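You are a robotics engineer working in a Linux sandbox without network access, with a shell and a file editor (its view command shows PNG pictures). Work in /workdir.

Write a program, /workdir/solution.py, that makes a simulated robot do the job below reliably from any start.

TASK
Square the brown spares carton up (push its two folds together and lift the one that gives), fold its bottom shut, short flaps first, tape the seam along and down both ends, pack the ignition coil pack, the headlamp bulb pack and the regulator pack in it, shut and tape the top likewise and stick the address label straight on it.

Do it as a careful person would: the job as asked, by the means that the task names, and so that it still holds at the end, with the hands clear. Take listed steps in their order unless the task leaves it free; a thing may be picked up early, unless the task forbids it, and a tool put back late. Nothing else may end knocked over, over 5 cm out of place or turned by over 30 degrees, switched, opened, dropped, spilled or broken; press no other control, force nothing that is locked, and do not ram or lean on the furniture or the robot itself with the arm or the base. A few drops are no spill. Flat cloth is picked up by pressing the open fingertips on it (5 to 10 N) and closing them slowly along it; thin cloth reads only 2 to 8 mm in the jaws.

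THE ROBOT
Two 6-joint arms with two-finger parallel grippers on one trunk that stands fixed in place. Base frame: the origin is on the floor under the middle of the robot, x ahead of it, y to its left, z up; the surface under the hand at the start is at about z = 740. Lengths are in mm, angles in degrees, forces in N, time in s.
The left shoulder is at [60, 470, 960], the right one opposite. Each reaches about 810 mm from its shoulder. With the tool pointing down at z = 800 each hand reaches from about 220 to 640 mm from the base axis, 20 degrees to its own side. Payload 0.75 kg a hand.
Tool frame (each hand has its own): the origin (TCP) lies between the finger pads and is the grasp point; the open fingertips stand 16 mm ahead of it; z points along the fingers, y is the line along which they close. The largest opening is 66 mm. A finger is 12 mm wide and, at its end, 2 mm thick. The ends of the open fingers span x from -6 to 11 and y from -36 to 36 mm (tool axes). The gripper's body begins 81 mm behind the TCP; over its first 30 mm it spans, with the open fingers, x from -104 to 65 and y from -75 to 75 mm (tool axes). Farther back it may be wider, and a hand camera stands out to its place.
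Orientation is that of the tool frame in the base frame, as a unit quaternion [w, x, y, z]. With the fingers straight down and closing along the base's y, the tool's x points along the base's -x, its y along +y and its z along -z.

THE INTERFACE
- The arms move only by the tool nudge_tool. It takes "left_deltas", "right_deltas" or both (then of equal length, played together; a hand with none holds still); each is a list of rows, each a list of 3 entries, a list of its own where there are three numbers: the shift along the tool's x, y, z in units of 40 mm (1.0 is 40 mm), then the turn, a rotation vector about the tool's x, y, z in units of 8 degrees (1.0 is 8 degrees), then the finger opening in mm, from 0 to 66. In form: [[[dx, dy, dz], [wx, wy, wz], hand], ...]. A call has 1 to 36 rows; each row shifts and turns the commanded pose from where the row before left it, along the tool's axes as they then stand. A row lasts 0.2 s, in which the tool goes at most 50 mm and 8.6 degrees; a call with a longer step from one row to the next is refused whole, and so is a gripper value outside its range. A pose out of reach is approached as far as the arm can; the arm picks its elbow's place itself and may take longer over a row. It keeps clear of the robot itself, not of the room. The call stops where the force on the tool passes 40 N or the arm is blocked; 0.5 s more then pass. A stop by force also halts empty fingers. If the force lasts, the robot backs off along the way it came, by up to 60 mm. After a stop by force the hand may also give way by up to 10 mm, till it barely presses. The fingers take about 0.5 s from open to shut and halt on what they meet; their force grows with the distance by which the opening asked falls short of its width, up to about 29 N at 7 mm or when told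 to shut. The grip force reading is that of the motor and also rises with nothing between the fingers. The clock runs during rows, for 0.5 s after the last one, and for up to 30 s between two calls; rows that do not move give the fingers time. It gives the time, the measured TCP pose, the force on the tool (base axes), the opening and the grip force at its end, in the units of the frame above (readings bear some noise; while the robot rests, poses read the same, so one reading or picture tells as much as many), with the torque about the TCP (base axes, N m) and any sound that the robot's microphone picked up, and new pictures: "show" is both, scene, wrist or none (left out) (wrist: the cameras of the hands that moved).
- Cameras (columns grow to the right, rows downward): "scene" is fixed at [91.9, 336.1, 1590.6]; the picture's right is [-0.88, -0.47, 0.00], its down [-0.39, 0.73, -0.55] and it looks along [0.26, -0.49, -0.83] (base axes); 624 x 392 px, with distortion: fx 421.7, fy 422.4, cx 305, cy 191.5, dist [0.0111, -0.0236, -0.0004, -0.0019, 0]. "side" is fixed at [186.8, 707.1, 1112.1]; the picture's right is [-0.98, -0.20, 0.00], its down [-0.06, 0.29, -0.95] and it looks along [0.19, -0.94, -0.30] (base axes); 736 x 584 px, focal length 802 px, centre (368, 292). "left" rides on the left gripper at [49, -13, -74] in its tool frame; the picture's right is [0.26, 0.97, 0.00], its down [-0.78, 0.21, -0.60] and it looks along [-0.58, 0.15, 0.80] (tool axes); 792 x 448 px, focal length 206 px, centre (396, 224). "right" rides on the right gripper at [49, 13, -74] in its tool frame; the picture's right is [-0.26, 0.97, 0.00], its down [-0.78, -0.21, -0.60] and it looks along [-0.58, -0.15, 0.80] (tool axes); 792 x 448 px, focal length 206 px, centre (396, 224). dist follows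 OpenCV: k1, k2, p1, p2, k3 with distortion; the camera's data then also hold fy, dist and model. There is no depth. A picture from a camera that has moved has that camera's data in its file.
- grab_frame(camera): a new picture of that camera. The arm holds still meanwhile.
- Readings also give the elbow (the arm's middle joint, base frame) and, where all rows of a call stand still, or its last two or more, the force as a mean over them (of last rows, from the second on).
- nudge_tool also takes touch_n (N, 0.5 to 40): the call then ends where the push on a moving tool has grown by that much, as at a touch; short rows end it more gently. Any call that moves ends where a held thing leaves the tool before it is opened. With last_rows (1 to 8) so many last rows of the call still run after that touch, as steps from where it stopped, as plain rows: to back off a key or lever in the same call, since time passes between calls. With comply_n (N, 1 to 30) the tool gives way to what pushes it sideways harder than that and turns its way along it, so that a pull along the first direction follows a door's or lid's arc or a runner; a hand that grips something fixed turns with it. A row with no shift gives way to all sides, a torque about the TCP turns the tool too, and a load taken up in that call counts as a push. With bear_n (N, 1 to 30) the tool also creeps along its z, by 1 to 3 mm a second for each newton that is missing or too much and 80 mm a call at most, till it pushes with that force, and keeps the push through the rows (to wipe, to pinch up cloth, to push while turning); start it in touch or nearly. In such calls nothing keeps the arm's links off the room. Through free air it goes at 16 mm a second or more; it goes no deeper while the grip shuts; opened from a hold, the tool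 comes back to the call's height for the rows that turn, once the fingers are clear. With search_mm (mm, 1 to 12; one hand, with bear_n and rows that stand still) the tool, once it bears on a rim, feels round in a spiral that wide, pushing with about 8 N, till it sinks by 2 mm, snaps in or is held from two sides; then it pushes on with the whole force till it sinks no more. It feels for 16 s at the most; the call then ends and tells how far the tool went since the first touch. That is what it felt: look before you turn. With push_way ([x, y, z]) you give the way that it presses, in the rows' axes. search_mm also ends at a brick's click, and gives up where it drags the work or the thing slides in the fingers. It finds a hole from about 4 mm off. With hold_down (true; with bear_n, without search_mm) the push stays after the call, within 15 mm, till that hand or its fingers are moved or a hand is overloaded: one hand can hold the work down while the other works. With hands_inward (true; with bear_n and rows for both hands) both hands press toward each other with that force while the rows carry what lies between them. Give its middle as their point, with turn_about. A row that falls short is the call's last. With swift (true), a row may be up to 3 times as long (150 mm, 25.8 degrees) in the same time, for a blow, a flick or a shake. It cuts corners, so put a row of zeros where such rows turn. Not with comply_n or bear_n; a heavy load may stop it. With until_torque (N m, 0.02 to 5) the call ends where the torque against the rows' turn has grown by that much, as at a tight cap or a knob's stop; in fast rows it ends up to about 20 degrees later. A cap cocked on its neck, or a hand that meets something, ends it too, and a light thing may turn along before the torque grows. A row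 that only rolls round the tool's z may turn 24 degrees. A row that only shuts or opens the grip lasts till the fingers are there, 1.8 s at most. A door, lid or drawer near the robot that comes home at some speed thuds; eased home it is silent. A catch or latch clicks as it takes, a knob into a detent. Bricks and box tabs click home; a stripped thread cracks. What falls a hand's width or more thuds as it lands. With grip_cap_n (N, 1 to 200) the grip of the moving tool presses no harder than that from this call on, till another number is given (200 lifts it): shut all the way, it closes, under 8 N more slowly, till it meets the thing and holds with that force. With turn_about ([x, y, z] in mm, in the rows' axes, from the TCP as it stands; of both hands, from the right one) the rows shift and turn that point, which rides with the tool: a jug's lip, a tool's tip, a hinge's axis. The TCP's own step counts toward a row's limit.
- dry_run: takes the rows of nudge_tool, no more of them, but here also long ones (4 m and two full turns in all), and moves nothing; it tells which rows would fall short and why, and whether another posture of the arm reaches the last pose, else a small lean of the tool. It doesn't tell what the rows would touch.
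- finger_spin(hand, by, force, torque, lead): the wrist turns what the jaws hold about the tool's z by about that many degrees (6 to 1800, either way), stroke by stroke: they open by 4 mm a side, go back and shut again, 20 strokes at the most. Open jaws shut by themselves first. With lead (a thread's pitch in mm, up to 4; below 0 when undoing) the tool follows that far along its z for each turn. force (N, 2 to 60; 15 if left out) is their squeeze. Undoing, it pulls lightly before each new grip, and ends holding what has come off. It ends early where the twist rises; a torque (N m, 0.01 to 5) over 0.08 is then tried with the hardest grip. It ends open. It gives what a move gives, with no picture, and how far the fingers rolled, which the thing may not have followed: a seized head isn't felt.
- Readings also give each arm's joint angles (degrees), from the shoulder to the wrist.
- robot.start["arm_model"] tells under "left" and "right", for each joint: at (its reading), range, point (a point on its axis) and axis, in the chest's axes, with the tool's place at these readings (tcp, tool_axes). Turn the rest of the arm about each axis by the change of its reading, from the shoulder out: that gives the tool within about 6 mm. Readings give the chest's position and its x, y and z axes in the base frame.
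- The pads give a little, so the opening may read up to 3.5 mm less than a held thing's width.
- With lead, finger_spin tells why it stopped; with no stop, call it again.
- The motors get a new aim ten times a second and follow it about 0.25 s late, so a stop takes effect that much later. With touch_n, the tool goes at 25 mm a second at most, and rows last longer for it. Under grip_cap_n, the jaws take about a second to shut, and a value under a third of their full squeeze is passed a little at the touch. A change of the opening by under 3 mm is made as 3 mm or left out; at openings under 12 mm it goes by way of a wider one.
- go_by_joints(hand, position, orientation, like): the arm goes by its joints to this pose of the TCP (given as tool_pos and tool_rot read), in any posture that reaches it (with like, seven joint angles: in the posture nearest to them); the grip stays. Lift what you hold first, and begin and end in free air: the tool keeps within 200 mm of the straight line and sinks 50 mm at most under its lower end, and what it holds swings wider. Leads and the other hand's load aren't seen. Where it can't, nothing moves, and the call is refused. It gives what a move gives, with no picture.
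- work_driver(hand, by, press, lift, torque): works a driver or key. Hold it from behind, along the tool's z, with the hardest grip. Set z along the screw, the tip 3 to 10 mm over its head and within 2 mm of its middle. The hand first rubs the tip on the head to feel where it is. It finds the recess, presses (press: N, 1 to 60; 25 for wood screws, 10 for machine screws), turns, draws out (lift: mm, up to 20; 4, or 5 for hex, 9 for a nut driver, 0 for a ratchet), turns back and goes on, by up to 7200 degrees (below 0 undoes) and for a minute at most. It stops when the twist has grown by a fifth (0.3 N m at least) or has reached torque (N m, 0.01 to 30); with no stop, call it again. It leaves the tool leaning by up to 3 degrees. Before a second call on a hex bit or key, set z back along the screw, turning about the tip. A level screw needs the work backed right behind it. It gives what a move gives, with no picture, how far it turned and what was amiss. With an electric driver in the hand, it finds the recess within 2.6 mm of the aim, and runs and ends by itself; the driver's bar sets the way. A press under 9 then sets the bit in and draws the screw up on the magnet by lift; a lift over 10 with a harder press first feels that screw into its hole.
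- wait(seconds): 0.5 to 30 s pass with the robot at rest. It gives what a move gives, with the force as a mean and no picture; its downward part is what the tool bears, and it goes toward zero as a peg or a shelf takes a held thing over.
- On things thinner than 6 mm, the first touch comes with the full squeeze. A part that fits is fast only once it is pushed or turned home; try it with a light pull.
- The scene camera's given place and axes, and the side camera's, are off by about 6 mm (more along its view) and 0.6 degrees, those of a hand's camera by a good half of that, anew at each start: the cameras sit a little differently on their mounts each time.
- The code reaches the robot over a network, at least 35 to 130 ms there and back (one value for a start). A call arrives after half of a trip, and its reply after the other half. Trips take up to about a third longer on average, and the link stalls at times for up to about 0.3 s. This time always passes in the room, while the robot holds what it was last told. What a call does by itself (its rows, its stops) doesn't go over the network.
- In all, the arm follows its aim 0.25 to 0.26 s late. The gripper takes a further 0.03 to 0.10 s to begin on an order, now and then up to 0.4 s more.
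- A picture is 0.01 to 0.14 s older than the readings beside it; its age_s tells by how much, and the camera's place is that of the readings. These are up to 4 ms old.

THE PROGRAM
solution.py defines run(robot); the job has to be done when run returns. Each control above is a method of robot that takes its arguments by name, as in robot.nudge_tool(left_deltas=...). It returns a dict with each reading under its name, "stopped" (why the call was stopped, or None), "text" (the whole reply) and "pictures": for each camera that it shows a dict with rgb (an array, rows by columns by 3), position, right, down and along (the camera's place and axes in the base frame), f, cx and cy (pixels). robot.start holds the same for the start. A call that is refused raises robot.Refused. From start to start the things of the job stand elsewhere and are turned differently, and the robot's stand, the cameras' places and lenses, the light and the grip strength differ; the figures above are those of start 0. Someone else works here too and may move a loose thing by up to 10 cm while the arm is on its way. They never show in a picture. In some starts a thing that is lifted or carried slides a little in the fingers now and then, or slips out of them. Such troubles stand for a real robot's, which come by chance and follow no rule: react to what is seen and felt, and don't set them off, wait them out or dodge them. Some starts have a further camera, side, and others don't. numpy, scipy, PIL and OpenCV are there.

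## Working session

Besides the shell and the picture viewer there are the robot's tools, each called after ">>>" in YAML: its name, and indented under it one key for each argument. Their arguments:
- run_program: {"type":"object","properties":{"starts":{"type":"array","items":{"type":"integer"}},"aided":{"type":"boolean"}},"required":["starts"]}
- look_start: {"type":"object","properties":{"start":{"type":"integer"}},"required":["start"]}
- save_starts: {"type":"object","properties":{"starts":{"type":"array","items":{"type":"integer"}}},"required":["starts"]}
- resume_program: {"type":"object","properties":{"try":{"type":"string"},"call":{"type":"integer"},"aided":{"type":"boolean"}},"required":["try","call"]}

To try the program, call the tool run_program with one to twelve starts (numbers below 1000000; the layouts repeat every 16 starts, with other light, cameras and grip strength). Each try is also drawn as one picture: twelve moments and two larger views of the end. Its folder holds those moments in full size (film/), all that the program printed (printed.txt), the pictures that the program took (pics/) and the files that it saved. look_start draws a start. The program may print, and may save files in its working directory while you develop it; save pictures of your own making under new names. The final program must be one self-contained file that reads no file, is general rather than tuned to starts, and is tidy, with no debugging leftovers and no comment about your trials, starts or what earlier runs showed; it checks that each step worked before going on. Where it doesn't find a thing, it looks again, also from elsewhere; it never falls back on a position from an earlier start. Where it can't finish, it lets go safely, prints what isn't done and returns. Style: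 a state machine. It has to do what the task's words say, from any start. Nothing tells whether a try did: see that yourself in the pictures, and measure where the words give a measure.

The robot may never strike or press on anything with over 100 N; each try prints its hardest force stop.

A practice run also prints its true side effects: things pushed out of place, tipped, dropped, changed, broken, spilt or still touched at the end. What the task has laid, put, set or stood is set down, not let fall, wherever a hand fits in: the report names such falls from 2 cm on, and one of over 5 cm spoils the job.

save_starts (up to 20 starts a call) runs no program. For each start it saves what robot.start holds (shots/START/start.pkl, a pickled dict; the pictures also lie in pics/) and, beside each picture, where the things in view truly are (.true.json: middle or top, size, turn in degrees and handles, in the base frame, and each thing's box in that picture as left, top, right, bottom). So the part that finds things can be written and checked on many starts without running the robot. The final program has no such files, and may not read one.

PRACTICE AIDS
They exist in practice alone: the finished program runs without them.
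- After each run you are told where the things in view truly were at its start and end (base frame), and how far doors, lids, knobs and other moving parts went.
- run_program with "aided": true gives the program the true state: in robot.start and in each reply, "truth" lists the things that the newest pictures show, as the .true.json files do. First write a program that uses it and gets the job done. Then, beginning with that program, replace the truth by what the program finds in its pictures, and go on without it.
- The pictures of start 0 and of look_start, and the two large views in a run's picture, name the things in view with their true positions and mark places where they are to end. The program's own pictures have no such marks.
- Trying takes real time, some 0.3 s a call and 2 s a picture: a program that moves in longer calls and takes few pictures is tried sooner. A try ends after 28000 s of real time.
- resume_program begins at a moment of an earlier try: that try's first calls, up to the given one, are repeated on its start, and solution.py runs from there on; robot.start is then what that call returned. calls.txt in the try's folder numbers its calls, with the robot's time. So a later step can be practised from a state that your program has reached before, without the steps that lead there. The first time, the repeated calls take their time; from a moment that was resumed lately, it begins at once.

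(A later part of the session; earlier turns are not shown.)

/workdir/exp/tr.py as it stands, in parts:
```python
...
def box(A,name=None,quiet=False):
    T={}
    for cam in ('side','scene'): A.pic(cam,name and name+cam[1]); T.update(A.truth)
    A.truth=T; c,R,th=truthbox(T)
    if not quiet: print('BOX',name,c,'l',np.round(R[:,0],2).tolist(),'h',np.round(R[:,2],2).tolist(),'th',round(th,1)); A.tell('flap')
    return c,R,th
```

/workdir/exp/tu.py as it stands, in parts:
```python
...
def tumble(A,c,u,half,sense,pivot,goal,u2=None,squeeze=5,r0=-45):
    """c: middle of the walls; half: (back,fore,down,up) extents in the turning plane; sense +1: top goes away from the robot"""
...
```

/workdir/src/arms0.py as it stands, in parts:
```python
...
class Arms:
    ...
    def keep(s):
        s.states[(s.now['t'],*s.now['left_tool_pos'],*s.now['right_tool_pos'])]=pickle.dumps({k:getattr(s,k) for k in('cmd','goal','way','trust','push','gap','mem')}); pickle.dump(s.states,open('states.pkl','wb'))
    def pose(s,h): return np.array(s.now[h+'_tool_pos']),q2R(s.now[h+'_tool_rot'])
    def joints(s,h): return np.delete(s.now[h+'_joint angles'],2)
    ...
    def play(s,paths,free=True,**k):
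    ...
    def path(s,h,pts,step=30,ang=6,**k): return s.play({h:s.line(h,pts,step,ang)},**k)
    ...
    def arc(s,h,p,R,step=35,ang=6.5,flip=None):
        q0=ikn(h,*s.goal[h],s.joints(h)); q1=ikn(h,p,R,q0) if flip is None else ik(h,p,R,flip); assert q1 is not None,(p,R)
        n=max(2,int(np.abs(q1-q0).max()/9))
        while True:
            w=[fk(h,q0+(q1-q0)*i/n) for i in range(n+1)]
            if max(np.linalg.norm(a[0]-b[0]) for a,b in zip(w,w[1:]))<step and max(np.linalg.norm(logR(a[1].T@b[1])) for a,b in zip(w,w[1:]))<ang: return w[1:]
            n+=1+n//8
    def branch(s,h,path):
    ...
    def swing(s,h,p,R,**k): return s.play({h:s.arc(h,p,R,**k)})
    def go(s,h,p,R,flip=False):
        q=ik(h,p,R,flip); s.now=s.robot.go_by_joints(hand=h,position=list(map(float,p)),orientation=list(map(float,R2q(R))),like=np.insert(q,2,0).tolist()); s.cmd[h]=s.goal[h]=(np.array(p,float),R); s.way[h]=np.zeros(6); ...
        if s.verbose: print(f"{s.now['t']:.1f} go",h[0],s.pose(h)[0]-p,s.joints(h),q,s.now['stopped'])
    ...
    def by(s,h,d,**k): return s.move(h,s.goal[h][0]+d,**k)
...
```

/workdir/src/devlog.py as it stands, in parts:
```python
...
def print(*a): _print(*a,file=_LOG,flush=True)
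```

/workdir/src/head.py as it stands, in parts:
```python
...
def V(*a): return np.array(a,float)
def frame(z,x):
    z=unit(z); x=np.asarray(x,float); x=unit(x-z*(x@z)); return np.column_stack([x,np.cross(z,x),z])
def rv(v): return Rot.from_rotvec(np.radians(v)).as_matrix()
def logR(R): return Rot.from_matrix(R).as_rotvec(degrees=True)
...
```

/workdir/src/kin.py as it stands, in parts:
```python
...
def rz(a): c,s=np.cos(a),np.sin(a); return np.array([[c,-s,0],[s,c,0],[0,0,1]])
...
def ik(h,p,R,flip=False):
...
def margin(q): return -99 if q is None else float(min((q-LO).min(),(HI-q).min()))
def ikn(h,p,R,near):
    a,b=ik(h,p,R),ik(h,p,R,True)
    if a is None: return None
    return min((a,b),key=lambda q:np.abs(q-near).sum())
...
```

```bash
cd /workdir && cat src/head.py src/devlog.py src/kin.py src/arms0.py
```

```text
import numpy as np, cv2, time, os, pickle
from scipy.spatial.transform import Rotation as Rot
from scipy.optimize import least_squares
np.set_printoptions(precision=1, suppress=True, linewidth=160)
X,Y,Z=np.eye(3)
def q2R(q): return Rot.from_quat([q[1],q[2],q[3],q[0]]).as_matrix()
def R2q(R):
    q=Rot.from_matrix(R).as_quat(); return [q[3],q[0],q[1],q[2]]
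def unit(v): v=np.asarray(v,float); return v/np.linalg.norm(v)
def V(*a): return np.array(a,float)
def frame(z,x):
    z=unit(z); x=np.asarray(x,float); x=unit(x-z*(x@z)); return np.column_stack([x,np.cross(z,x),z])
def rv(v): return Rot.from_rotvec(np.radians(v)).as_matrix()
def logR(R): return Rot.from_matrix(R).as_rotvec(degrees=True)
CAMP={'left':np.array([49,-13,-74.]),'right':np.array([49,13,-74.])}
CAMA={'left':np.array([[0.26,0.97,0],[-0.78,0.21,-0.6],[-0.58,0.15,0.8]]).T,'right':np.array([[-0.26,0.97,0],[-0.78,-0.21,-0.6],[-0.58,-0.15,0.8]]).T}
def look(h,campos,target,imgdown,up=25):
    z=unit(np.array(target,float)-campos); d=np.array(imgdown,float); d=unit(d-z*(d@z)); x=np.cross(d,z)
    a=np.radians(up); z2=z*np.cos(a)+d*np.sin(a); d2=np.cross(z2,x)
    U,_,W=np.linalg.svd(CAMA[h]); R=np.column_stack([x,d2,z2])@(U@W).T
    return np.array(campos,float)-R@CAMP[h],R
_LOG=open('log.txt','w') if os.path.basename(os.getcwd())!='workdir' else None
_print=print
def print(*a): _print(*a,file=_LOG,flush=True)
SIDE={'left':1,'right':-1}
def rx(a): c,s=np.cos(a),np.sin(a); return np.array([[1,0,0],[0,c,-s],[0,s,c]])
def ry(a): c,s=np.cos(a),np.sin(a); return np.array([[c,0,s],[0,1,0],[-s,0,c]])
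def rz(a): c,s=np.cos(a),np.sin(a); return np.array([[c,-s,0],[s,c,0],[0,0,1]])
L1,L2,L3,A0=305.94,300.0,199.8,np.arctan2(60,300)
LO=np.array([-175,-104,2,-175,-105,-175.]);HI=np.array([175,70,178,175,126,175.])
def fk(h,q,full=False):
    s=-SIDE[h]; q=np.radians(q)
    S=np.array([60,470*SIDE[h],960.])
    R1=rz(s*q[0]); E=S+R1@ry(q[1]+A0)@[0,0,L1]
    R3=R1@ry(q[1]+q[2]); W=E+R3@[0,0,L2]
    R=R3@rz(s*q[3])@ry(q[4])@rz(s*q[5])
    p=W+R[:,2]*L3
    return (p,R,E,W) if full else (p,R)
def ik(h,p,R,flip=False):
    s=-SIDE[h]; S=np.array([60,470*SIDE[h],960.])
    W=np.asarray(p,float)-R[:,2]*L3-S
    az=np.arctan2(W[1],W[0]); r=np.hypot(W[0],W[1]); d=np.hypot(r,W[2])
    c=(d*d-L1*L1-L2*L2)/(2*L1*L2)
    if abs(c)>1: return None
    b=np.arccos(c); up=np.arctan2(r,W[2])-np.arctan2(L2*np.sin(b),L1+L2*c)
    q2=up-A0; q3=b+A0
    M=(rz(az)@ry(q2+q3)).T@R
    q5=np.arccos(np.clip(M[2,2],-1,1)); q4=np.arctan2(M[1,2],M[0,2]); q6=np.arctan2(M[2,1],-M[2,0])
    if flip: q5,q4,q6=-q5,q4-np.pi*np.sign(q4),q6-np.pi*np.sign(q6)
    return np.degrees([s*az,q2,q3,s*q4,q5,s*q6])
def margin(q): return -99 if q is None else float(min((q-LO).min(),(HI-q).min()))
def ikn(h,p,R,near):
    a,b=ik(h,p,R),ik(h,p,R,True)
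    if a is None: return None
    return min((a,b),key=lambda q:np.abs(q-near).sum())
STIFF=V(105,265,220,45,45,12)
def jac(h,q):
    p,R=fk(h,q); cols=[]
    for d in np.eye(6)*.01:
        a,B=fk(h,q+d); cols.append(np.r_[(a-p)/1000/np.radians(.01),logR(B@R.T)/.01])
    return np.array(cols).T
PLAY=V(.33,.55,.5,.3,.2,.35); SAG=V(0,.15,.15,0,0,0)
class Arms:
    def __init__(s,robot):
        s.robot=robot; s.now=robot.start; s.verbose=True; s.truth={}
        s.cmd={h:s.pose(h) for h in SIDE}; s.goal=dict(s.cmd); s.way={h:np.zeros(6) for h in SIDE}; s.trust={h:1. for h in SIDE}; s.push={h:np.zeros(6) for h in SIDE}
        s.gap={h:66 if s.now[h+'_finger_gap']>60 else (0 if s.now[h+'_grasp_force']>3 or s.now[h+'_finger_gap']<3 else s.now[h+'_finger_gap']) for h in SIDE}
        s.mem={}; s.states={}
        if s.now['t']>0:
            import glob
            best=(9,None,None)
            for f in sorted(glob.glob('/workdir/runs/*/states.pkl'))[::-1]:
                try: d=pickle.load(open(f,'rb'))
                except Exception: continue
                for k in d:
                    e=abs(k[0]-s.now['t'])+np.abs(np.array(k[1:])-(s.now['left_tool_pos']+s.now['right_tool_pos'])).max()
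                    if e<best[0]: best=(e,f,d[k])
            print('resumed',best[:2]); s.__dict__.update(pickle.loads(best[2]))
    def keep(s):
        s.states[(s.now['t'],*s.now['left_tool_pos'],*s.now['right_tool_pos'])]=pickle.dumps({k:getattr(s,k) for k in('cmd','goal','way','trust','push','gap','mem')}); pickle.dump(s.states,open('states.pkl','wb'))
    def pose(s,h): return np.array(s.now[h+'_tool_pos']),q2R(s.now[h+'_tool_rot'])
    def joints(s,h): return np.delete(s.now[h+'_joint angles'],2)
    def force(s,h): return np.array(s.now[h+'_force'])
    def err(s,h): return s.pose(h)[0]-s.goal[h][0]
    def aims(s,h,path):
        q=ikn(h,*s.pose(h),s.joints(h)); way=s.way[h]; out=[]
        for j,w in enumerate(path):
            n=ikn(h,w[0],w[1],q)
            if margin(n)<1: print('!! reach',h,j,len(path),w[0],n); raise RuntimeError('reach')
            way=np.clip(way+(n-q)/.15,-1,1); q=n
            f=w[3] if len(w)>3 else s.push[h]; bend=np.degrees(jac(h,q).T@f/STIFF) if f.any() else 0
            out.append(fk(h,q+PLAY*way-SAG+bend)+(w[2] if len(w)>2 else None,way,f))
        return out
    def play(s,paths,free=True,**k):
        n=max(len(v) for v in paths.values())
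        paths={h:v+[v[-1]]*(n-len(v)) for h,v in paths.items()}
        aims={h:s.aims(h,v) for h,v in paths.items()}
        for i in range(0,n,36):
            a={}
            for h,v in aims.items():
                p,R=s.cmd[h]; rows=[]
                for w in v[i:i+36]:
                    if w[2] is not None: s.gap[h]=w[2]
                    d=R.T@(w[0]-p); r=logR(R.T@w[1]); d*=min(1,49/(np.linalg.norm(d)+1e-9)); r*=min(1,8.5/(np.linalg.norm(r)+1e-9))
                    rows.append([(d/40).tolist(),(r/8).tolist(),float(s.gap[h])]); p,R=p+R@d,R@rv(r)
                a[h+'_deltas']=rows; s.cmd[h]=(p,R); s.way[h]=w[3]; s.push[h]=w[4]; s.goal[h]=paths[h][min(i+35,n-1)][:2]
            s.now=s.robot.nudge_tool(**a,**k)
            if s.now['stopped']: break
        for h in paths:
            p,R=s.pose(h); e=p-s.goal[h][0]; r=logR(R@s.goal[h][1].T)
            if s.verbose: print(f"{s.now['t']:.1f}",h[0],p,'err',e,r,'F',s.force(h),'est',s.felt(h),'g',s.now[h+'_finger_gap'],s.now[h+'_grasp_force'],(s.now['stopped'] or '')[:110])
            if s.now['stopped']:
                s.cmd[h]=s.goal[h]=(p,R); s.trust[h]=1.; s.way[h]=np.zeros(6); s.push[h]=np.zeros(6)
            elif 'bear_n' in k:
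                w=unit(s.goal[h][1]@k.get('push_way',Z)); s.cmd[h]=(s.cmd[h][0]+w*(e@w+k['bear_n']/2.5),s.cmd[h][1]); s.goal[h]=(s.goal[h][0]+w*(e@w+k['bear_n']/2.5),s.goal[h][1]); s.trust[h]=1.
            elif free is True or (free and h in free):
                g=s.trust[h]; s.cmd[h]=(s.cmd[h][0]+g*e*min(1,12/(np.linalg.norm(e)+1e-9)),rv(g*r*min(1,3/(np.linalg.norm(r)+1e-9)))@s.cmd[h][1]); s.trust[h]=max(.35,g*.6)
        if s.verbose:
            for l in s.now['text'].split('\n'):
                if 'sound' in l or 'heard' in l or 'short' in l: print('   >>',l[:200])
        s.keep(); return not s.now['stopped']
    def bear(s,h,way,n,rows=8,**k):
        return s.play({h:[s.goal[h]]*rows},bear_n=n,push_way=(s.goal[h][1].T@unit(way)).tolist(),**k)
    def line(s,h,pts,step=30,ang=6,start=None):
        p0,R0=start or s.goal[h]; f0=s.push[h]; out=[]
        for w in pts:
            p1,R1,g,f1=(tuple(w)+(None,)*3)[:4]
            p1=p0 if p1 is None else np.array(p1,float); R1=R0 if R1 is None else R1; f1=f0 if f1 is None else np.r_[f1,np.zeros(6-len(f1))]
            r=logR(R0.T@R1); n=max(1,int(np.ceil(max(np.linalg.norm(p1-p0)/step,np.linalg.norm(r)/ang,np.linalg.norm(f1-f0)/1.5))))
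            out+=[(p0+(p1-p0)*i/n,R0@rv(r*i/n),g,f0+(f1-f0)*i/n) for i in range(1,n+1)]; p0,R0,f0=p1,R1,f1
        return out
    def felt(s,h):
        q=s.joints(h); q=ikn(h,*s.pose(h),q); d=ikn(h,*s.cmd[h],q)+SAG-PLAY*s.way[h]-q
        return np.linalg.lstsq(jac(h,q)[:3].T/STIFF[:,None],np.radians(d),rcond=None)[0]
    def move(s,h,p,R=None,g=None,step=30,ang=6,**k):
        return s.play({h:s.line(h,[(p,R) if g is None else (p,R,g)],step,ang)},**k)
    def path(s,h,pts,step=30,ang=6,**k): return s.play({h:s.line(h,pts,step,ang)},**k)
    def both(s,l,r,step=30,ang=6,**k): return s.play({'left':s.line('left',l,step,ang),'right':s.line('right',r,step,ang)},**k)
    def arc(s,h,p,R,step=35,ang=6.5,flip=None):
        q0=ikn(h,*s.goal[h],s.joints(h)); q1=ikn(h,p,R,q0) if flip is None else ik(h,p,R,flip); assert q1 is not None,(p,R)
        n=max(2,int(np.abs(q1-q0).max()/9))
        while True:
            w=[fk(h,q0+(q1-q0)*i/n) for i in range(n+1)]
            if max(np.linalg.norm(a[0]-b[0]) for a,b in zip(w,w[1:]))<step and max(np.linalg.norm(logR(a[1].T@b[1])) for a,b in zip(w,w[1:]))<ang: return w[1:]
            n+=1+n//8
    def branch(s,h,path):
        best=[]
        for flip in (False,True):
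            q=ik(h,*path[0][:2],flip); m=margin(q)
            for w in path[1:]:
                if q is None: break
                n=ikn(h,*w[:2],q); m=min(m,margin(n) if n is None or np.abs(n-q).max()<60 else -50); q=n
            best.append(m)
        if s.verbose: print('branch',h,np.round(best))
        return bool(best[1]>best[0])
    def swing(s,h,p,R,**k): return s.play({h:s.arc(h,p,R,**k)})
    def go(s,h,p,R,flip=False):
        q=ik(h,p,R,flip); s.now=s.robot.go_by_joints(hand=h,position=list(map(float,p)),orientation=list(map(float,R2q(R))),like=np.insert(q,2,0).tolist()); s.cmd[h]=s.goal[h]=(np.array(p,float),R); s.way[h]=np.zeros(6); s.keep()
        if s.verbose: print(f"{s.now['t']:.1f} go",h[0],s.pose(h)[0]-p,s.joints(h),q,s.now['stopped'])
    def grip(s,h,g,n=3,**k): return s.play({h:[s.goal[h]+(g,)]*n},free=False,**k)
    def by(s,h,d,**k): return s.move(h,s.goal[h][0]+d,**k)
    def pic(s,cam,name=None):
        r=s.robot.grab_frame(camera=cam); c=r['pictures'][cam]
        if name: cv2.imwrite(name+'.png',c['rgb'][:,:,::-1]); pickle.dump(dict(c,truth=r.get('truth'),now={a:b for a,b in s.now.items() if a not in('pictures','truth')}),open(name+'.pkl','wb'))
        s.truth={t['name'].replace('brown spares ',''):t for t in r.get('truth',[])}
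        return c
    def tell(s,*keys):
        o=[]
        for n,t in s.truth.items():
            if any(k in n for k in keys if k!='carton' or n=='carton') and 'inside' not in n:
                n=n.replace('carton ','').replace('bottom','B').replace('top','T').replace(' flap','')
                o.append(f"{n}:{t['now']:.0f}" if 'now' in t else f"{n}:{t.get('centre',t.get('top'))} yaw {t.get('yaw')} tilt {t.get('tilt')} {t.get('foot_top_z')}")
        print('   TRUTH','; '.join(sorted(o)))
    def see(s,name,*keys): s.pic('scene',name); s.tell(*(keys or ('wall','carton','flap')))
```

```bash
cd /workdir && cat exp/sq.py exp/tr.py exp/tu.py exp/gun.py exp/e1.py; cat b.sh last.sh dev.py
```

```text
O=np.zeros(3)
def tilted(d,th,roll):
    t=np.radians(th); z=unit(d)*np.sin(t)-Z*np.cos(t); return frame(z,unit(d)*np.cos(t)+Z*np.sin(t))@rz(np.radians(roll))
def tip(p,R): return np.array(p,float)-R[:,2]*16,R
def tipof(P): return P[0]+P[1][:,2]*16
def opened(A): return A.truth['carton left wall']['now'] if 'carton left wall' in A.truth else 180-A.truth['carton back wall']['now']
def outer(p,d,tilt,roll,g=66,F=None):
    R=tilted(d,tilt,roll); return (p-R@V(0,g/2*np.sign(R[:,1]@-d),16),R,g,F)
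def square(A,over=95):
    A.pic('scene'); t=A.truth['carton']; c=V(*t['centre'][:2],740); u=rz(np.radians(t['yaw']))@X
    Lf=c-u*110; Rf=c+u*260; A.verbose=False
    L=lambda p,F=None,g=0,tilt=25:outer(p,u,tilt,90,g,F); R=lambda p,F=None,g=66,tilt=17:outer(p,-u,tilt,-90,g,F)
    A.play({'left':[w+(0,) for w in A.arc('left',*L(Lf-u*12+Z*60)[:2],flip=False)],'right':A.arc('right',*R(Rf+u*15+Z*60)[:2],flip=False)})
    A.both([L(Lf-u*12+Z*14)],[R(Rf+u*15+Z*14)],step=15)
    A.both([L(Lf-u*12+Z*2,-Z*5)],[R(Rf+u*15+Z*2,-Z*5)],step=3,free=False)
    tab=[A.err(h)[2]+2 for h in SIDE]; Lf=Lf+Z*(tab[0]+1); Rf=Rf+Z*(tab[1]+9.5)
    A.both([L(Lf-u*12,O),L(Lf)],[R(Rf+u*15,O),R(Rf)],step=3,free=False)
    A.both([L(Lf,u*6)],[R(Rf,-u*6)],free=False)
    A.by('right',Z*25,step=3,free=False)
    for n in (14,17,20,23,26):
        A.both([(None,None,None,u*n)],[(None,None,None,-u*n)],free=False); A.pic('scene'); print(n,opened(A))
        if opened(A)>4: break
    A.verbose=True
    def fold(th): t=np.radians(th); return Rf-Z*5+150*(u*(np.cos(t)-1)+Z*np.sin(t))
    def sh(th): return np.clip((th-25)/55,0,1)
    for a,b,f in ((11,20,12),(20,30,9),(30,45,8),(45,60,7),(60,80,6),(80,over,6)):
        T=np.linspace(a,b,10)[1:]
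        def F(t): d=fold(t)-Lf; return unit(d)*f
        A.both([L(Lf+u*100*sh(t),F(t)*[1,1,0]-Z,0,25+18*sh(t)) for t in T],[R(fold(t)+u*100*sh(t),-F(t)) for t in T],free=False); A.see(f's{b}','wall','carton'); A.pic('side',f'd{b}')
    A.both([(None,None,None,O)],[(A.goal['right'][0]+u*30,None,None,O)],step=5,free=False); A.see('s5','wall','carton')
    A.by('right',u*30+Z*60,step=10); A.see('s6','wall','carton'); A.pic('side','d6')
def parts(th):
    c,s=np.cos(th),np.sin(th); d=V(c,s,0); n=V(s,-c,0)
    W={'front':-75*d-1.75*Y,'back':75*d+1.75*Y,'left':-110*X-1.75*n,'right':110*X+1.75*n}; P={}
    for k,w in W.items():
        P['carton' if k=='front' else f'carton {k} wall']=w; h=50.5 if k in('front','back') else 47
        P[f'carton {k} top flap']=w+Z*h; P[f'carton {k} bottom flap']=w-Z*h
    return P
def truthbox(T):
    """centre, axes (length: to right wall, width: to back wall, height: to top), wall angle"""
    th=[t['now'] if 'back' not in n else 180-t['now'] for n,t in T.items() if n.endswith('wall')]; th=np.radians(th[0] if th else 90)
    P=parts(th); a=[];b=[]
    for n,t in T.items():
        if n in P: a.append(P[n]); b.append(t['pivot'] if 'flap' in n else t['centre'])
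    a=np.array(a);b=np.array(b,float); best=None
    for sg in (1,-1):
        aa=a*[1,1,sg]; R,e=Rot.align_vectors(b-b.mean(0),aa-aa.mean(0))[:2]
        if best is None or e<best[0]-1e-6: best=(e,R.as_matrix()*[1,1,sg],b.mean(0)-R.apply(aa.mean(0)))
    return best[2],best[1],np.degrees(th)
def box(A,name=None,quiet=False):
    T={}
    for cam in ('side','scene'): A.pic(cam,name and name+cam[1]); T.update(A.truth)
    A.truth=T; c,R,th=truthbox(T)
    if not quiet: print('BOX',name,c,'l',np.round(R[:,0],2).tolist(),'h',np.round(R[:,2],2).tolist(),'th',round(th,1)); A.tell('flap')
    return c,R,th
def overbend(A,hinge,u,top=145):
    R=lambda p,F=None,g=66,tilt=17:outer(p,-u,tilt,-90,g,F)
    def fold(th,r=150): t=np.radians(th); return hinge+r*(u*np.cos(t)+Z*np.sin(t))
    def F(t): return unit(hinge-u*(50+(t-94)*1.8)-fold(t))*9
    A.both([(None,None,None,O)],[R(fold(94),F(94))],free=False)
    A.by('left',-u*10,free=False); A.path('left',[(A.goal['left'][0]-u*20+Z*150,),(V(380,200,1000),tilted(u,10,90))])
    A.path('right',[R(fold(t),F(t)) for t in np.linspace(94,top,20)],free=False); A.see('ob','wall','carton')
    A.path('right',[R(fold(t),F(t)*.3) for t in np.linspace(top,92,14)]+[R(fold(80,165),O),R(fold(75,230))],free=False)
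def palm(p,d,r,T=55,F=None):
    t=np.radians(T); R=frame(d*np.sin(t)-r*np.cos(t),-r); return (p-R[:,2]*16-R[:,0]*-5,R,0,F)
def tumble(A,c,u,half,sense,pivot,goal,u2=None,squeeze=5,r0=-45):
    """c: middle of the walls; half: (back,fore,down,up) extents in the turning plane; sense +1: top goes away from the robot"""
    u2=u if u2 is None else u2
    def ax(k):
        w=unit(u*(1-k)+u2*k); return w,np.cross(Z,w)*sense
    def at(k,out,F):
        w,f=ax(k); a=k*np.pi/2; e1=f*np.cos(a)-Z*np.sin(a); e2=f*np.sin(a)+Z*np.cos(a)
        low=max(-(e1*s+e2*t)[2] for s in(-half[0],half[1]) for t in(-half[2],half[3]))
        m=c+(goal-c)*(3*k*k-2*k**3); m[2]=740+low+10*np.sin(2*a); p=m+e1*pivot[0]+e2*pivot[1]
        b=a+np.radians(r0); r=f*np.sin(b)+Z*np.cos(b)
        return [palm(p-w*s*(113.5+out),w*s,r,F=w*s*F) for s in(1,-1)]
    def run(ks,out,F,**k):
        w=[at(q,out,F) for q in ks]; return A.both([a for a,b in w],[b for a,b in w],**k)
    l,r=at(0,30,0)
    plan=[at(k,0,0) for k in np.linspace(0,1,21)]
    A.play({h:[w+(0,) for w in A.arc(h,v[0]+Z*150-u*s*40,v[1],flip=A.branch(h,[w[i] for w in plan]))] for i,(h,v,s) in enumerate((('left',l,1),('right',r,-1)))}); print(A.joints('left'),A.joints('right'))
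    run([0],30,0); run([0],0,0,step=8,free=False); run([0],0,squeeze,free=False); box(A,'t0')
    run(np.linspace(0,.5,11)[1:],0,squeeze,free=False); box(A,'t1')
    run(np.linspace(.5,1,11)[1:],0,squeeze,free=False); box(A,'t2')
    l,r=at(1,30,0); A.both([l,(l[0]+Z*60-u2*30,)],[r,(r[0]+Z*60+u2*30,)],step=10); box(A,'t3')
PHI=np.radians(55)
TG=frame(V(np.sin(PHI),0,-np.cos(PHI)),V(-1,0,0))   # tool axes in gun frame
def gunpose(roller,travel,lean):
    t=unit(travel); l=np.radians(lean)
    a=-(Z*np.cos(l)+t*np.sin(l)); b=-t*np.cos(l)+Z*np.sin(l); G=np.column_stack([a,b,np.cross(a,b)])
    return np.array(roller,float)+G@V(-221,38,-6),G@TG
def pickgun(A,hp,yaw):
    h='right'; G=rz(np.radians(yaw)); P=V(hp[0],hp[1],763)+G[:,0]*10; R=G@TG
    A.go(h,P+[0,0,110],R,True); A.move(h,P+[0,0,40],g=50); A.move(h,P,step=8)
    A.move(h,A.cmd[h][0]+P-A.pose(h)[0])
    A.grip(h,0,5); A.by(h,[0,0,150],step=10)
def run(robot):
    A=Arms(robot); u=-Y
    overbend(A,V(388,-360,745),u); c,B,th=box(A,'a')
    tumble(A,c,B[:,0],(126,126,78.5,78.5),1,(-28,0),V(380,-200,0))
#!/bin/bash
cd /workdir; cat src/head.py src/devlog.py src/kin.py src/arms0.py "$@" > solution.py; python3 -m py_compile solution.py
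#!/bin/bash
d=$(ls -d /workdir/runs/* | tail -1); echo $d; cut -c1-200 $d/log.txt | tail -n +${1:-1}; tail -5 $d/printed.txt
exec(open('/workdir/src/head.py').read()+open('/workdir/src/kin.py').read())
import json,pickle,glob
def loadpic(f):
    c=json.load(open(f[:-4]+'.json')); c={k:(np.array(v) if isinstance(v,list) else v) for k,v in c.items()}
    c['rgb']=cv2.imread(f)[:,:,::-1].copy(); return c
def proj0(c,P):
    R=np.column_stack([c['right'],c['down'],c['along']]); Q=(P-c['position'])@R
    return Q[...,:2]/Q[...,2:]*c['f']+[c['cx'],c['cy']]
def rect(c,o,u,v,w,h,s=3,grid=20):
    a,b=np.meshgrid(np.arange(w*s)/s,np.arange(h*s)/s)
    uv=proj0(c,np.array(o)+a[...,None]*np.array(u)+b[...,None]*np.array(v)).astype(np.float32)
    im=cv2.remap(c['rgb'][:,:,::-1].copy(),uv[...,0]-.5,uv[...,1]-.5,cv2.INTER_CUBIC)
    if grid:
        for x in range(0,w,grid):
            for y in range(0,h,grid): cv2.circle(im,(int(x*s),int(y*s)),1,(0,255,0),-1)
    return im
```

View /workdir/start0/pics/000_scene.png

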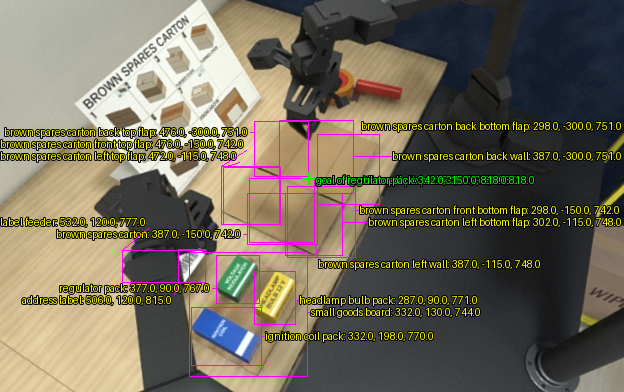

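View /workdir/start0/pics/000_side.png

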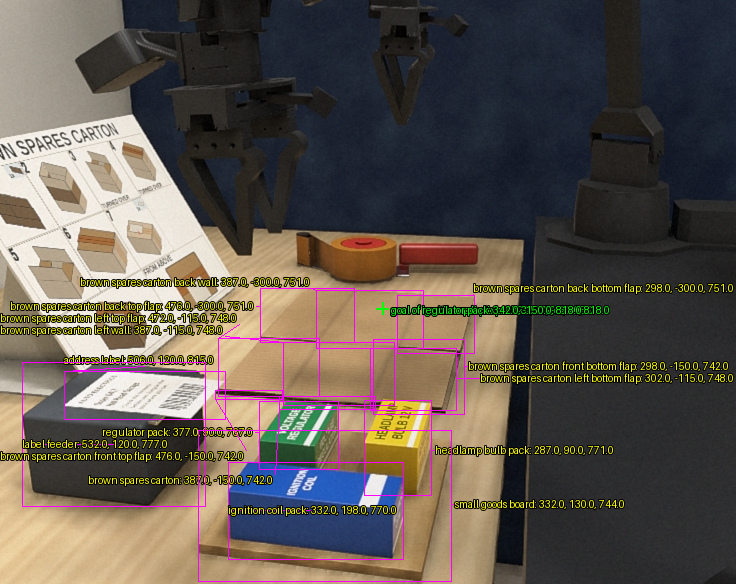

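```bash
cd /workdir && cat runs/023_start0/calls.txt | cut -c1-150 | tail -30; ls runs/023_start0; cat shots/0/pics/*scene.true.json | head -c 9000; ls shots/0/pics
```

```text
23 27.7 s nudge_tool
24 27.7 s grab_frame
25 27.8 s grab_frame
26 30.2 s nudge_tool
27 30.3 s grab_frame
28 30.4 s grab_frame
29 32.8 s nudge_tool
30 34.2 s nudge_tool
31 34.9 s nudge_tool
32 38.9 s nudge_tool
33 43.6 s nudge_tool
34 43.6 s grab_frame
35 48.3 s nudge_tool
36 48.3 s grab_frame
37 48.4 s grab_frame
38 52.2 s nudge_tool
39 53.9 s nudge_tool
40 55.3 s nudge_tool
41 56.7 s nudge_tool
42 56.7 s grab_frame
43 56.8 s grab_frame
44 59.4 s nudge_tool
45 59.5 s grab_frame
46 59.6 s grab_frame
47 62.2 s nudge_tool
48 62.3 s grab_frame
49 62.4 s grab_frame
50 65.2 s nudge_tool
51 65.2 s grab_frame
52 65.3 s grab_frame
ac.pkl
ac.png
ai.pkl
ai.png
calls.txt
film
film.png
log.txt
ob.pkl
ob.png
pics
printed.txt
solution.py
states.pkl
t0c.pkl
t0c.png
t0i.pkl
t0i.png
t1c.pkl
t1c.png
t1i.pkl
t1i.png
t2c.pkl
t2c.png
t2i.pkl
t2i.png
t3c.pkl
t3c.png
t3i.pkl
t3i.png
{"time_s": 0.0, "things": [{"name": "brown spares carton", "centre": [387.0, -150.0, 742.0], "size": [220.0, 101.0, 4.0], "yaw": -90.0, "tilt": 0, "foot_top_z": [740.0, 743.0], "box": [247, 193, 317, 244]}, {"name": "ignition coil pack", "centre": [332.0, 198.0, 770.0], "size": [45.0, 125.0, 42.0], "yaw": -90.0, "tilt": 0, "foot_top_z": [749.0, 791.0], "box": [191, 307, 261, 365]}, {"name": "brown spares carton inside", "top": [342.0, -150.0, 818.0], "size": [208.0, 138.0], "yaw": -90.0}, {"name": "headlamp bulb pack", "centre": [287.0, 90.0, 771.0], "size": [85.0, 45.0, 45.0], "yaw": -90.0, "tilt": 0, "foot_top_z": [749.0, 794.0], "box": [254, 271, 295, 324]}, {"name": "regulator pack", "centre": [377.0, 90.0, 767.0], "size": [80.0, 50.0, 36.0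], "yaw": -90.0, "tilt": 0, "foot_top_z": [749.0, 785.0], "box": [216, 255, 259, 303]}, {"name": "address label", "centre": [506.0, 120.0, 815.0], "size": [76.0, 114.0, 0.0], "yaw": -90.0, "tilt": 0, "foot_top_z": [814.0, 816.0], "box": [178, 249, 205, 282]}, {"name": "small goods board", "centre": [332.0, 130.0, 744.0], "size": [200.0, 170.0, 9.0], "yaw": -90.0, "tilt": 0, "foot_top_z": [740.0, 749.0], "box": [189, 252, 307, 376]}, {"name": "label feeder", "centre": [532.0, 120.0, 777.0], "size": [120.0, 118.0, 75.0], "yaw": -90.0, "tilt": 0, "foot_top_z": [740.0, 815.0], "box": [122, 250, 205, 282]}, {"name": "brown spares carton left bottom flap", "centre": [302.0, -115.0, 748.0], "handles": [[272.0, -139.0, 749.0]], "moves": "turns", "axis": [0.0, -1.0, 0.03], "pivot": [340.0, -115.0, 748.0], "now": 0.0, "shut_open": [90.0, 0.0], "box": [285, 193, 342, 255]}, {"name": "brown spares carton front bottom flap", "centre": [298.0, -150.0, 742.0], "handles": [[268.0, -114.0, 742.0]], "moves": "turns", "axis": [0.0, 1.0, 0.0], "pivot": [336.0, -150.0, 742.0], "now": 0.0, "shut_open": [90.0, 0.0], "box": [287, 186, 355, 257]}, {"name": "brown spares carton left wall", "centre": [387.0, -115.0, 748.0], "moves": "turns", "axis": [-1.0, 0.0, 0.0], "pivot": [387.0, -190.0, 749.0], "now": 2.0, "shut_open": [90.0, 0.0], "box": [249, 178, 314, 242]}, {"name": "brown spares carton left top flap", "centre": [472.0, -115.0, 748.0], "handles": [[502.0, -115.0, 748.0]], "moves": "turns", "axis": [0.0, 1.0, -0.03], "pivot": [434.0, -115.0, 748.0], "now": 0.0, "shut_open": [90.0, 0.0], "box": [223, 167, 280, 224]}, {"name": "brown spares carton back bottom flap", "centre": [298.0, -300.0, 751.0], "handles": [[268.0, -336.0, 751.0]], "moves": "turns", "axis": [0.0, -1.0, 0.0], "pivot": [336.0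, -300.0, 751.0], "now": 0.0, "shut_open": [90.0, 0.0], "box": [317, 134, 379, 204]}, {"name": "brown spares carton back wall", "centre": [387.0, -300.0, 751.0], "moves": "turns", "axis": [-1.0, 0.0, 0.0], "pivot": [387.0, -410.0, 749.0], "now": 178.0, "shut_open": [90.0, 0.0], "box": [279, 120, 353, 193]}, {"name": "brown spares carton front top flap", "centre": [476.0, -150.0, 742.0], "handles": [[506.0, -150.0, 742.0]], "moves": "turns", "axis": [0.0, -1.0, 0.0], "pivot": [438.0, -150.0, 742.0], "now": 0.0, "shut_open": [90.0, 0.0], "box": [221, 166, 279, 224]}, {"name": "brown spares carton back top flap", "centre": [476.0, -300.0, 751.0], "handles": [[506.0, -300.0, 751.0]], "moves": "turns", "axis": [0.0, 1.0, 0.0], "pivot": [438.0, -300.0, 751.0], "now": 0.0, "shut_open": [90.0, 0.0], "box": [254, 121, 308, 176]}]}000_left.json
000_left.png
000_left.true.json
000_right.json
000_right.png
000_right.true.json
000_scene.json
000_scene.png
000_scene.true.json
000_side.json
000_side.png
000_side.true.json
```

```bash
cd /workdir && grep -a ">>" runs/023_start0/log.txt | cut -c1-260 | head -5; python3 - <<'E'
import re
s=open('src/arms0.py').read()
s=s.replace("""        s.keep(); return not s.now['stopped']
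    def bear""","""        s.keep()
        if 'out of reach' in s.now['text']: print(s.now['text'][:400]); raise RuntimeError('short')
        return not s.now['stopped']
    def bear""")
open('src/arms0.py','w').write(s)
s=open('exp/tu.py').read()
s=s.replace("""    A.play({h:[w+(0,) for w in A.arc(h,v[0]+Z*150-u*s*40,v[1],flip=A.branch(h,[w[i] for w in plan]))] for i,(h,v,s) in enumerate((('left',l,1),('right',r,-1)))}); print(A.joints('left'),A.joints('right'))
""","""    for i,(h,v,s) in enumerate((('left',l,1),('right',r,-1))):
        A.grip(h,0,1); A.reach(h,v[0]+Z*170-u*s*40,v[1],A.branch(h,[w[i] for w in plan]))
""")
open('exp/tu.py','w').write(s)
s=open('src/arms0.py').read()
s=s.replace("""    def grip(s,h""","""    def reach(s,h,p,R,flip):
        if (s.joints(h)[4]<0)==flip: s.swing(h,p,R,flip=flip)
        else: s.go(h,p,R,flip)
    def grip(s,h""")
open('src/arms0.py','w').write(s)
E
cat > exp/e1.py <<'E'
def run(robot):
    A=Arms(robot); u=-Y
    c,B,th=box(A,'a')
    A.by('right',Z*100)
    tumble(A,c,B[:,0],(126,126,78.5,78.5),1,(-28,0),V(400,-200,0))
E
./b.sh exp/sq.py exp/tr.py exp/tu.py exp/e1.py
```

```text
   >> right hand out of reach, approached as far as the arm can: row 15 (row 15: the arm can't take that pose from this posture; short by 4.0 mm and 4.0 degrees)
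```

>>> resume_program:
  try: "023_start0"
  call: 37
  aided: true

```text
start 0: the program ran to its end; ended at 72 s after 21 calls; force stops 1, the hardest at 41 N; side effects: none; picture: runs/024_start0/film.png
truly, at the start (base frame, mm): brown spares carton middle [387.0, -150.0, 742.0], turned -90.0 degrees; ignition coil pack middle [332.0, 198.0, 770.0], turned -90.0 degrees; brown spares carton inside top [342.0, -150.0, 818.0], turned -90.0 degrees; headlamp bulb pack middle [287.0, 90.0, 771.0], turned -90.0 degrees; regulator pack middle [377.0, 90.0, 767.0], turned -90.0 degrees; address label middle [506.0, 120.0, 815.0], turned -90.0 degrees; small goods board middle [332.0, 130.0, 744.0], turned -90.0 degrees; label feeder middle [532.0, 120.0, 777.0], turned -90.0 degrees; brown spares carton left bottom flap middle [302.0, -115.0, 748.0], turned to 0.0 degrees (shut 90.0, open 0.0); brown spares carton front bottom flap middle [298.0, -150.0, 742.0], turned to 0.0 degrees (shut 90.0, open 0.0); brown spares carton left wall middle [387.0, -115.0, 748.0], turned to 2.0 degrees (shut 90.0, open 0.0); brown spares carton left top flap middle [472.0, -115.0, 748.0], turned to 0.0 degrees (shut 90.0, open 0.0); brown spares carton back bottom flap middle [298.0, -300.0, 751.0], turned to 0.0 degrees (shut 90.0, open 0.0); brown spares carton back wall middle [387.0, -300.0, 751.0], turned to 178.0 degrees (shut 90.0, open 0.0); brown spares carton front top flap middle [476.0, -150.0, 742.0], turned to 0.0 degrees (shut 90.0, open 0.0); brown spares carton back top flap middle [476.0, -300.0, 751.0], turned to 0.0 degrees (shut 90.0, open 0.0)
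truly, at the end (base frame, mm): brown spares carton middle [418.0, -177.0, 742.0], turned -97.0 degrees; ignition coil pack middle [332.0, 198.0, 770.0], turned -90.0 degrees; brown spares carton inside top [374.0, -172.0, 818.0], turned -97.0 degrees; headlamp bulb pack middle [287.0, 90.0, 771.0], turned -90.0 degrees; regulator pack middle [371.0, 86.0, 767.0], turned -87.0 degrees; address label middle [506.0, 120.0, 815.0], turned -90.0 degrees; brown spares carton right wall middle [400.0, -327.0, 806.0], turned to 58.1 degrees (shut 90.0, open 0.0); brown spares carton back wall middle [409.0, -256.0, 873.0], turned to 121.9 degrees (shut 90.0, open 0.0); brown spares carton right bottom flap middle [316.0, -317.0, 806.0], turned to -0.0 degrees (shut 90.0, open 0.0); brown spares carton left wall middle [427.0, -106.0, 808.0], turned to 58.1 degrees (shut 90.0, open 0.0); brown spares carton back bottom flap middle [321.0, -245.0, 873.0], turned to 0.0 degrees (shut 90.0, open 0.0); brown spares carton right top flap middle [484.0, -338.0, 806.0], turned to -0.0 degrees (shut 90.0, open 0.0); brown spares carton left bottom flap middle [343.0, -95.0, 808.0], turned to -0.0 degrees (shut 90.0, open 0.0); brown spares carton back top flap middle [497.0, -267.0, 872.0], turned to 1.6 degrees (shut 90.0, open 0.0); brown spares carton left top flap middle [512.0, -116.0, 808.0], turned to -0.0 degrees (shut 90.0, open 0.0); red tape gun middle [417.0, -550.0, 769.0], turned 10.0 degrees
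truly, parts that move: brown spares carton left bottom flap turns from 90 (shut) to 0 (open) degrees: 0 at the start, 0 to 0 on the way, -0 at the end; brown spares carton front bottom flap turns from 90 (shut) to 0 (open) degrees: 0 at the start, 0 to 0.1 on the way, 0.1 at the end; brown spares carton left wall turns from 90 (shut) to 0 (open) degrees: 2 at the start, 2 to 135 on the way, 58.1 at the end; brown spares carton left top flap turns from 90 (shut) to 0 (open) degrees: 0 at the start, 0 to 0 on the way, -0 at the end; brown spares carton back bottom flap turns from 90 (shut) to 0 (open) degrees: 0 at the start, 0 to 0 on the way, 0 at the end; brown spares carton back wall turns from 90 (shut) to 0 (open) degrees: 178 at the start, 45 to 178 on the way, 121.9 at the end; brown spares carton front top flap turns from 90 (shut) to 0 (open) degrees: 0 at the start, 0 to 0.2 on the way, 0.2 at the end; brown spares carton back top flap turns from 90 (shut) to 0 (open) degrees: 0 at the start, 0 to 1.8 on the way, 1.6 at the end
```

```bash
cd /workdir && ./last.sh; cat crop.py; python3 crop.py 2 0.7 0 0 736 584 t0i t1i t2i t3i
```

```text
/workdir/runs/024_start0
resumed (np.float64(0.5000000000000924), '/workdir/runs/023_start0/states.pkl')
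BOX a [ 386.2 -267.2  818.5] l [-0.02, -1.0, -0.0] h [1.0, -0.02, 0.0] th 84.2
   TRUTH back B:0; back T:0; front T:0; right B:-0; right T:-0
50.0 r [ 387.8 -395.4 1091.9] err [-0.2 -2.8 -0.2] [ 0.  -0.1  0.3] F [-4.3 -0.8 -5.2] est [ 0.5  1.2 -1.2] g 66.0 0.0 
50.8 l [378.4 199.5 997.6] err [-1.6 -0.5 -2.4] [0.2 0.5 0.1] F [-6.3  6.7 -1.8] est [0.5 0.3 2.1] g 0.0 21.3 
branch left [-50.  12.]
53.1 go l [ 3.4  3.1 -8.1] [ 59.2  22.6  96.3 -48.4  -5.6  -4.5] [ 59.5  22.   96.2 -48.1  -6.1  -4.8] None
54.3 r [ 388.  -393.2 1092.8] err [ 0.  -0.6  0.7] [-0.1  0.1 -0.3] F [-4.3 -1.1 -4.1] est [ 0.4  0.5 -0.8] g 0.0 22.0 
branch right [-50.  13.]
58.5 go r [ 0.3  1.5 -1.6] [ -36.9   -5.5  135.4 -114.7  -81.6   -0.4] [ -37.3   -5.5  135.3 -114.7  -82.3   -0.9] None
60.3 l [ 357.6 -103.4  809. ] err [  0.5   3.9 -13.5] [1.3 0.6 0. ] F [-2.2  8.8  4.7] est [-6.9 12.8  9.5] g 0.0 21.2 
60.3 r [ 351.4 -425.2  819.6] err [-0.8  1.  -2.1] [-0.   0.4  0.2] F [-3.2  0.9  5.3] est [-0.9 -1.6  2.1] g 0.0 22.7 
61.8 l [ 356.7 -132.   809.7] err [  0.1   5.3 -12.7] [1.2 0.6 0.2] F [-5.8 13.4  5.2] est [-1.9  2.8  3.5] g 0.0 21.2 
61.8 r [ 352.8 -399.9  819.4] err [ 0.1 -3.7 -2.4] [-0.5  0.5 -0.9] F [ 3.5 -7.4 -7.1] est [1.1 3.7 1.3] g 0.0 22.3 
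63.1 l [ 357.8 -136.2  815. ] err [ 1.2  1.1 -7.4] [0.7 0.2 0.2] F [ 0.6  5.6 -1.5] est [-8.4 10.9  9.3] g 0.0 21.0 
63.1 r [ 350.7 -394.1  823.2] err [-2.   2.1  1.4] [ 0.3 -0.4  0.6] F [-1.4 -3.1 -2.5] est [ 1.3  4.6 -2.1] g 0.0 22.6 
BOX t0 [ 395.5 -264.   841.1] l [-0.11, -0.97, 0.21] h [0.99, -0.11, 0.0] th 67.6
   TRUTH back B:0; back T:0; front B:0; front T:0; left B:0; left T:0; right B:-0; right T:-0
66.0 l [ 365.6 -105.8  904.4] err [ -9.7  -1.9 -15.4] [ 1.3  0.8 -0.8] F [-2.8  2.8 -3. ] est [-0.8  1.5  7.1] g 0.0 21.0 
66.0 r [ 366.7 -357.8  918.7] err [-4.6  5.  -0.5] [0.5 0.9 0.9] F [-5.7  0.2  0.1] est [1.7 1.2 0.7] g 0.0 22.7 
BOX t1 [ 410.8 -222.   815.1] l [-0.12, -0.99, -0.0] h [0.99, -0.12, -0.0] th 72.3
   TRUTH back B:0; back T:0; front B:0; left B:-0; left T:-0; right B:-0; right T:-0
68.8 l [395.4 -77.  889.9] err [-10.2  -6.4  -8. ] [ 0.3  0.6 -0.3] F [-12.   11.5   2.9] est [-0.4  1.9  2.8] g 0.0 21.3 
68.8 r [ 400.7 -324.9  894.5] err [-0.9  4.6 -2.8] [ 0.2 -0.1  0.2] F [-7.8 -1.7  4.5] est [-0.7  0.9  2.4] g 0.0 22.8 
BOX t2 [ 414.  -215.9  807.9] l [-0.12, -0.99, -0.0] h [0.99, -0.12, -0.0] th 58.5
   TRUTH back B:0; back T:2; front B:0; left B:-0; left T:-0; right B:-0; right T:-0
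71.8 l [403.3  -7.6 943.1] err [ -3.2   3.  -14.9] [ 0.9  1.3 -0.1] F [12.5 -8.8 -4.6] est [0.4 0.2 2.6] g 0.0 21.5 
71.8 r [ 400.6 -391.   950.8] err [-0.1 -1.5 -6.3] [-0.2  0.6  0.1] F [ 0.3  1.4 -5.5] est [0.6 0.3 2.8] g 0.0 22.3 
BOX t3 [ 413.6 -216.4  807.2] l [-0.12, -0.99, -0.0] h [0.99, -0.12, -0.0] th 58.1
   TRUTH back B:0; back T:2; left B:-0; left T:-0; right B:-0; right T:-0
import sys,cv2,numpy as np,glob
# crop.py ncol scale x0 y0 x1 y1 files(in the last run)... -> v/m.png ; name:r rotates 180
d=sorted(glob.glob('/workdir/runs/*'))[-1]
nc,s=int(sys.argv[1]),float(sys.argv[2]); x0,y0,x1,y1=map(int,sys.argv[3:7]); ims=[]
for n in sys.argv[7:]:
    f=n.split(':')[0]; i=cv2.imread(f if f.endswith('png') else d+'/'+f+'.png')
    if i is None: continue
    i=i[y0:y1,x0:x1]
    if n.endswith(':r'): i=i[::-1,::-1]
    i=cv2.resize(i,None,fx=s,fy=s,interpolation=cv2.INTER_AREA if s<1 else cv2.INTER_CUBIC); cv2.putText(i,f[-22:],(3,14),0,0.5,(0,255,255),1); ims.append(i)
h=max(i.shape[0] for i in ims); w=max(i.shape[1] for i in ims)
M=np.zeros(((len(ims)+nc-1)//nc*h,nc*w,3),np.uint8)
for k,i in enumerate(ims): M[k//nc*h:k//nc*h+i.shape[0],k%nc*w:k%nc*w+i.shape[1]]=i
cv2.imwrite('/workdir/v/m.png',M)
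```

View /workdir/v/m.png

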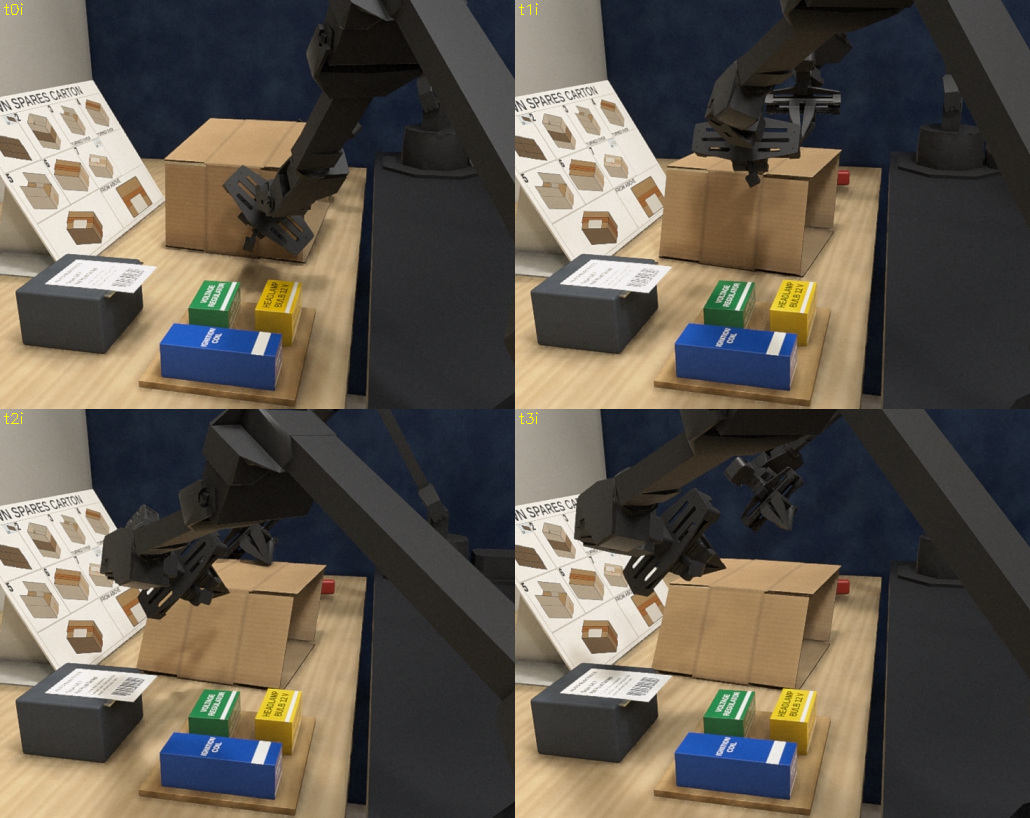

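```bash
cd /workdir
python3 - <<'E'
s=open('src/arms0.py').read()
s=s.replace("s.cmd[h]=s.goal[h]=(np.array(p,float),R); s.way[h]=np.zeros(6); s.keep()","s.cmd[h]=s.pose(h); s.goal[h]=(np.array(p,float),R); s.trust[h]=1.; s.way[h]=np.zeros(6); s.keep()")
open('src/arms0.py','w').write(s)
E
cat > exp/up.py <<'E'
def slerp(A,B,k): return A@rv(logR(A.T@B)*k)
def standpath(c,B,goal,yaw,roll,tilt=12,deep=-44,n=24):
    l,w,h=B.T; t=np.radians(tilt)
    R=frame(h*np.cos(t)-w*np.sin(t),l*roll); p=c+w*76.8+h*(deep-16); out=[]
    for k in np.linspace(0,1,n):
        T=rz(np.radians(yaw*np.clip(k*1.5-.5,0,1)))@rv(np.cross(Z,h)*90*min(1,k*1.3)); Bk=T@B
        m=c+(goal-c)*k; m[2]=740+126*abs(Bk[2,2])+78.5*abs(Bk[2,1])+8*np.sin(np.pi*k)
        out.append((m+T@(p-c),T@R))
    return out
E
cat > /tmp/t.py <<'E'
import sys; sys.path.insert(0,'/workdir')
from dev import *
exec(open('/workdir/exp/up.py').read())
def br(h,path):
    o=[]
    for flip in (False,True):
        q=ik(h,*path[0][:2],flip); m=margin(q); s=99
        for w in path[1:]:
            if q is None: break
            s=min(s,abs(q[4])); n=ikn(h,*w[:2],q); m=min(m,margin(n) if n is None or np.abs(n-q).max()<60 else -50); q=n
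        o.append((round(m),round(s)))
    return o
B=np.column_stack([-Y,Z,X])
for h in ('right','left'):
  for yaw in (-90,-45,0,45,90):
    for roll in (1,-1): print(h,yaw,roll,br(h,standpath(V(386,-267,818) if h=='right' else V(386,-150,818),B,V(420,-150,0),yaw,roll)))
E
python3 /tmp/t.py
```

```text
right -90 1 [(28, 43), (-50, 43)]
right -90 -1 [(-50, 43), (-50, 43)]
right -45 1 [(28, 43), (-50, 43)]
right -45 -1 [(-50, 43), (-50, 43)]
right 0 1 [(16, 43), (-50, 43)]
right 0 -1 [(-50, 43), (-50, 43)]
right 45 1 [(-99, 43), (-99, 43)]
right 45 -1 [(-99, 43), (-99, 43)]
right 90 1 [(18, 43), (-50, 43)]
right 90 -1 [(-50, 43), (-50, 43)]
left -90 1 [(-99, 99), (-99, 99)]
left -90 -1 [(-99, 99), (-99, 99)]
left -45 1 [(-99, 99), (-99, 99)]
left -45 -1 [(-99, 99), (-99, 99)]
left 0 1 [(-99, 99), (-99, 99)]
left 0 -1 [(-99, 99), (-99, 99)]
left 45 1 [(-99, 99), (-99, 99)]
left 45 -1 [(-99, 99), (-99, 99)]
left 90 1 [(-99, 99), (-99, 99)]
left 90 -1 [(-99, 99), (-99, 99)]
```

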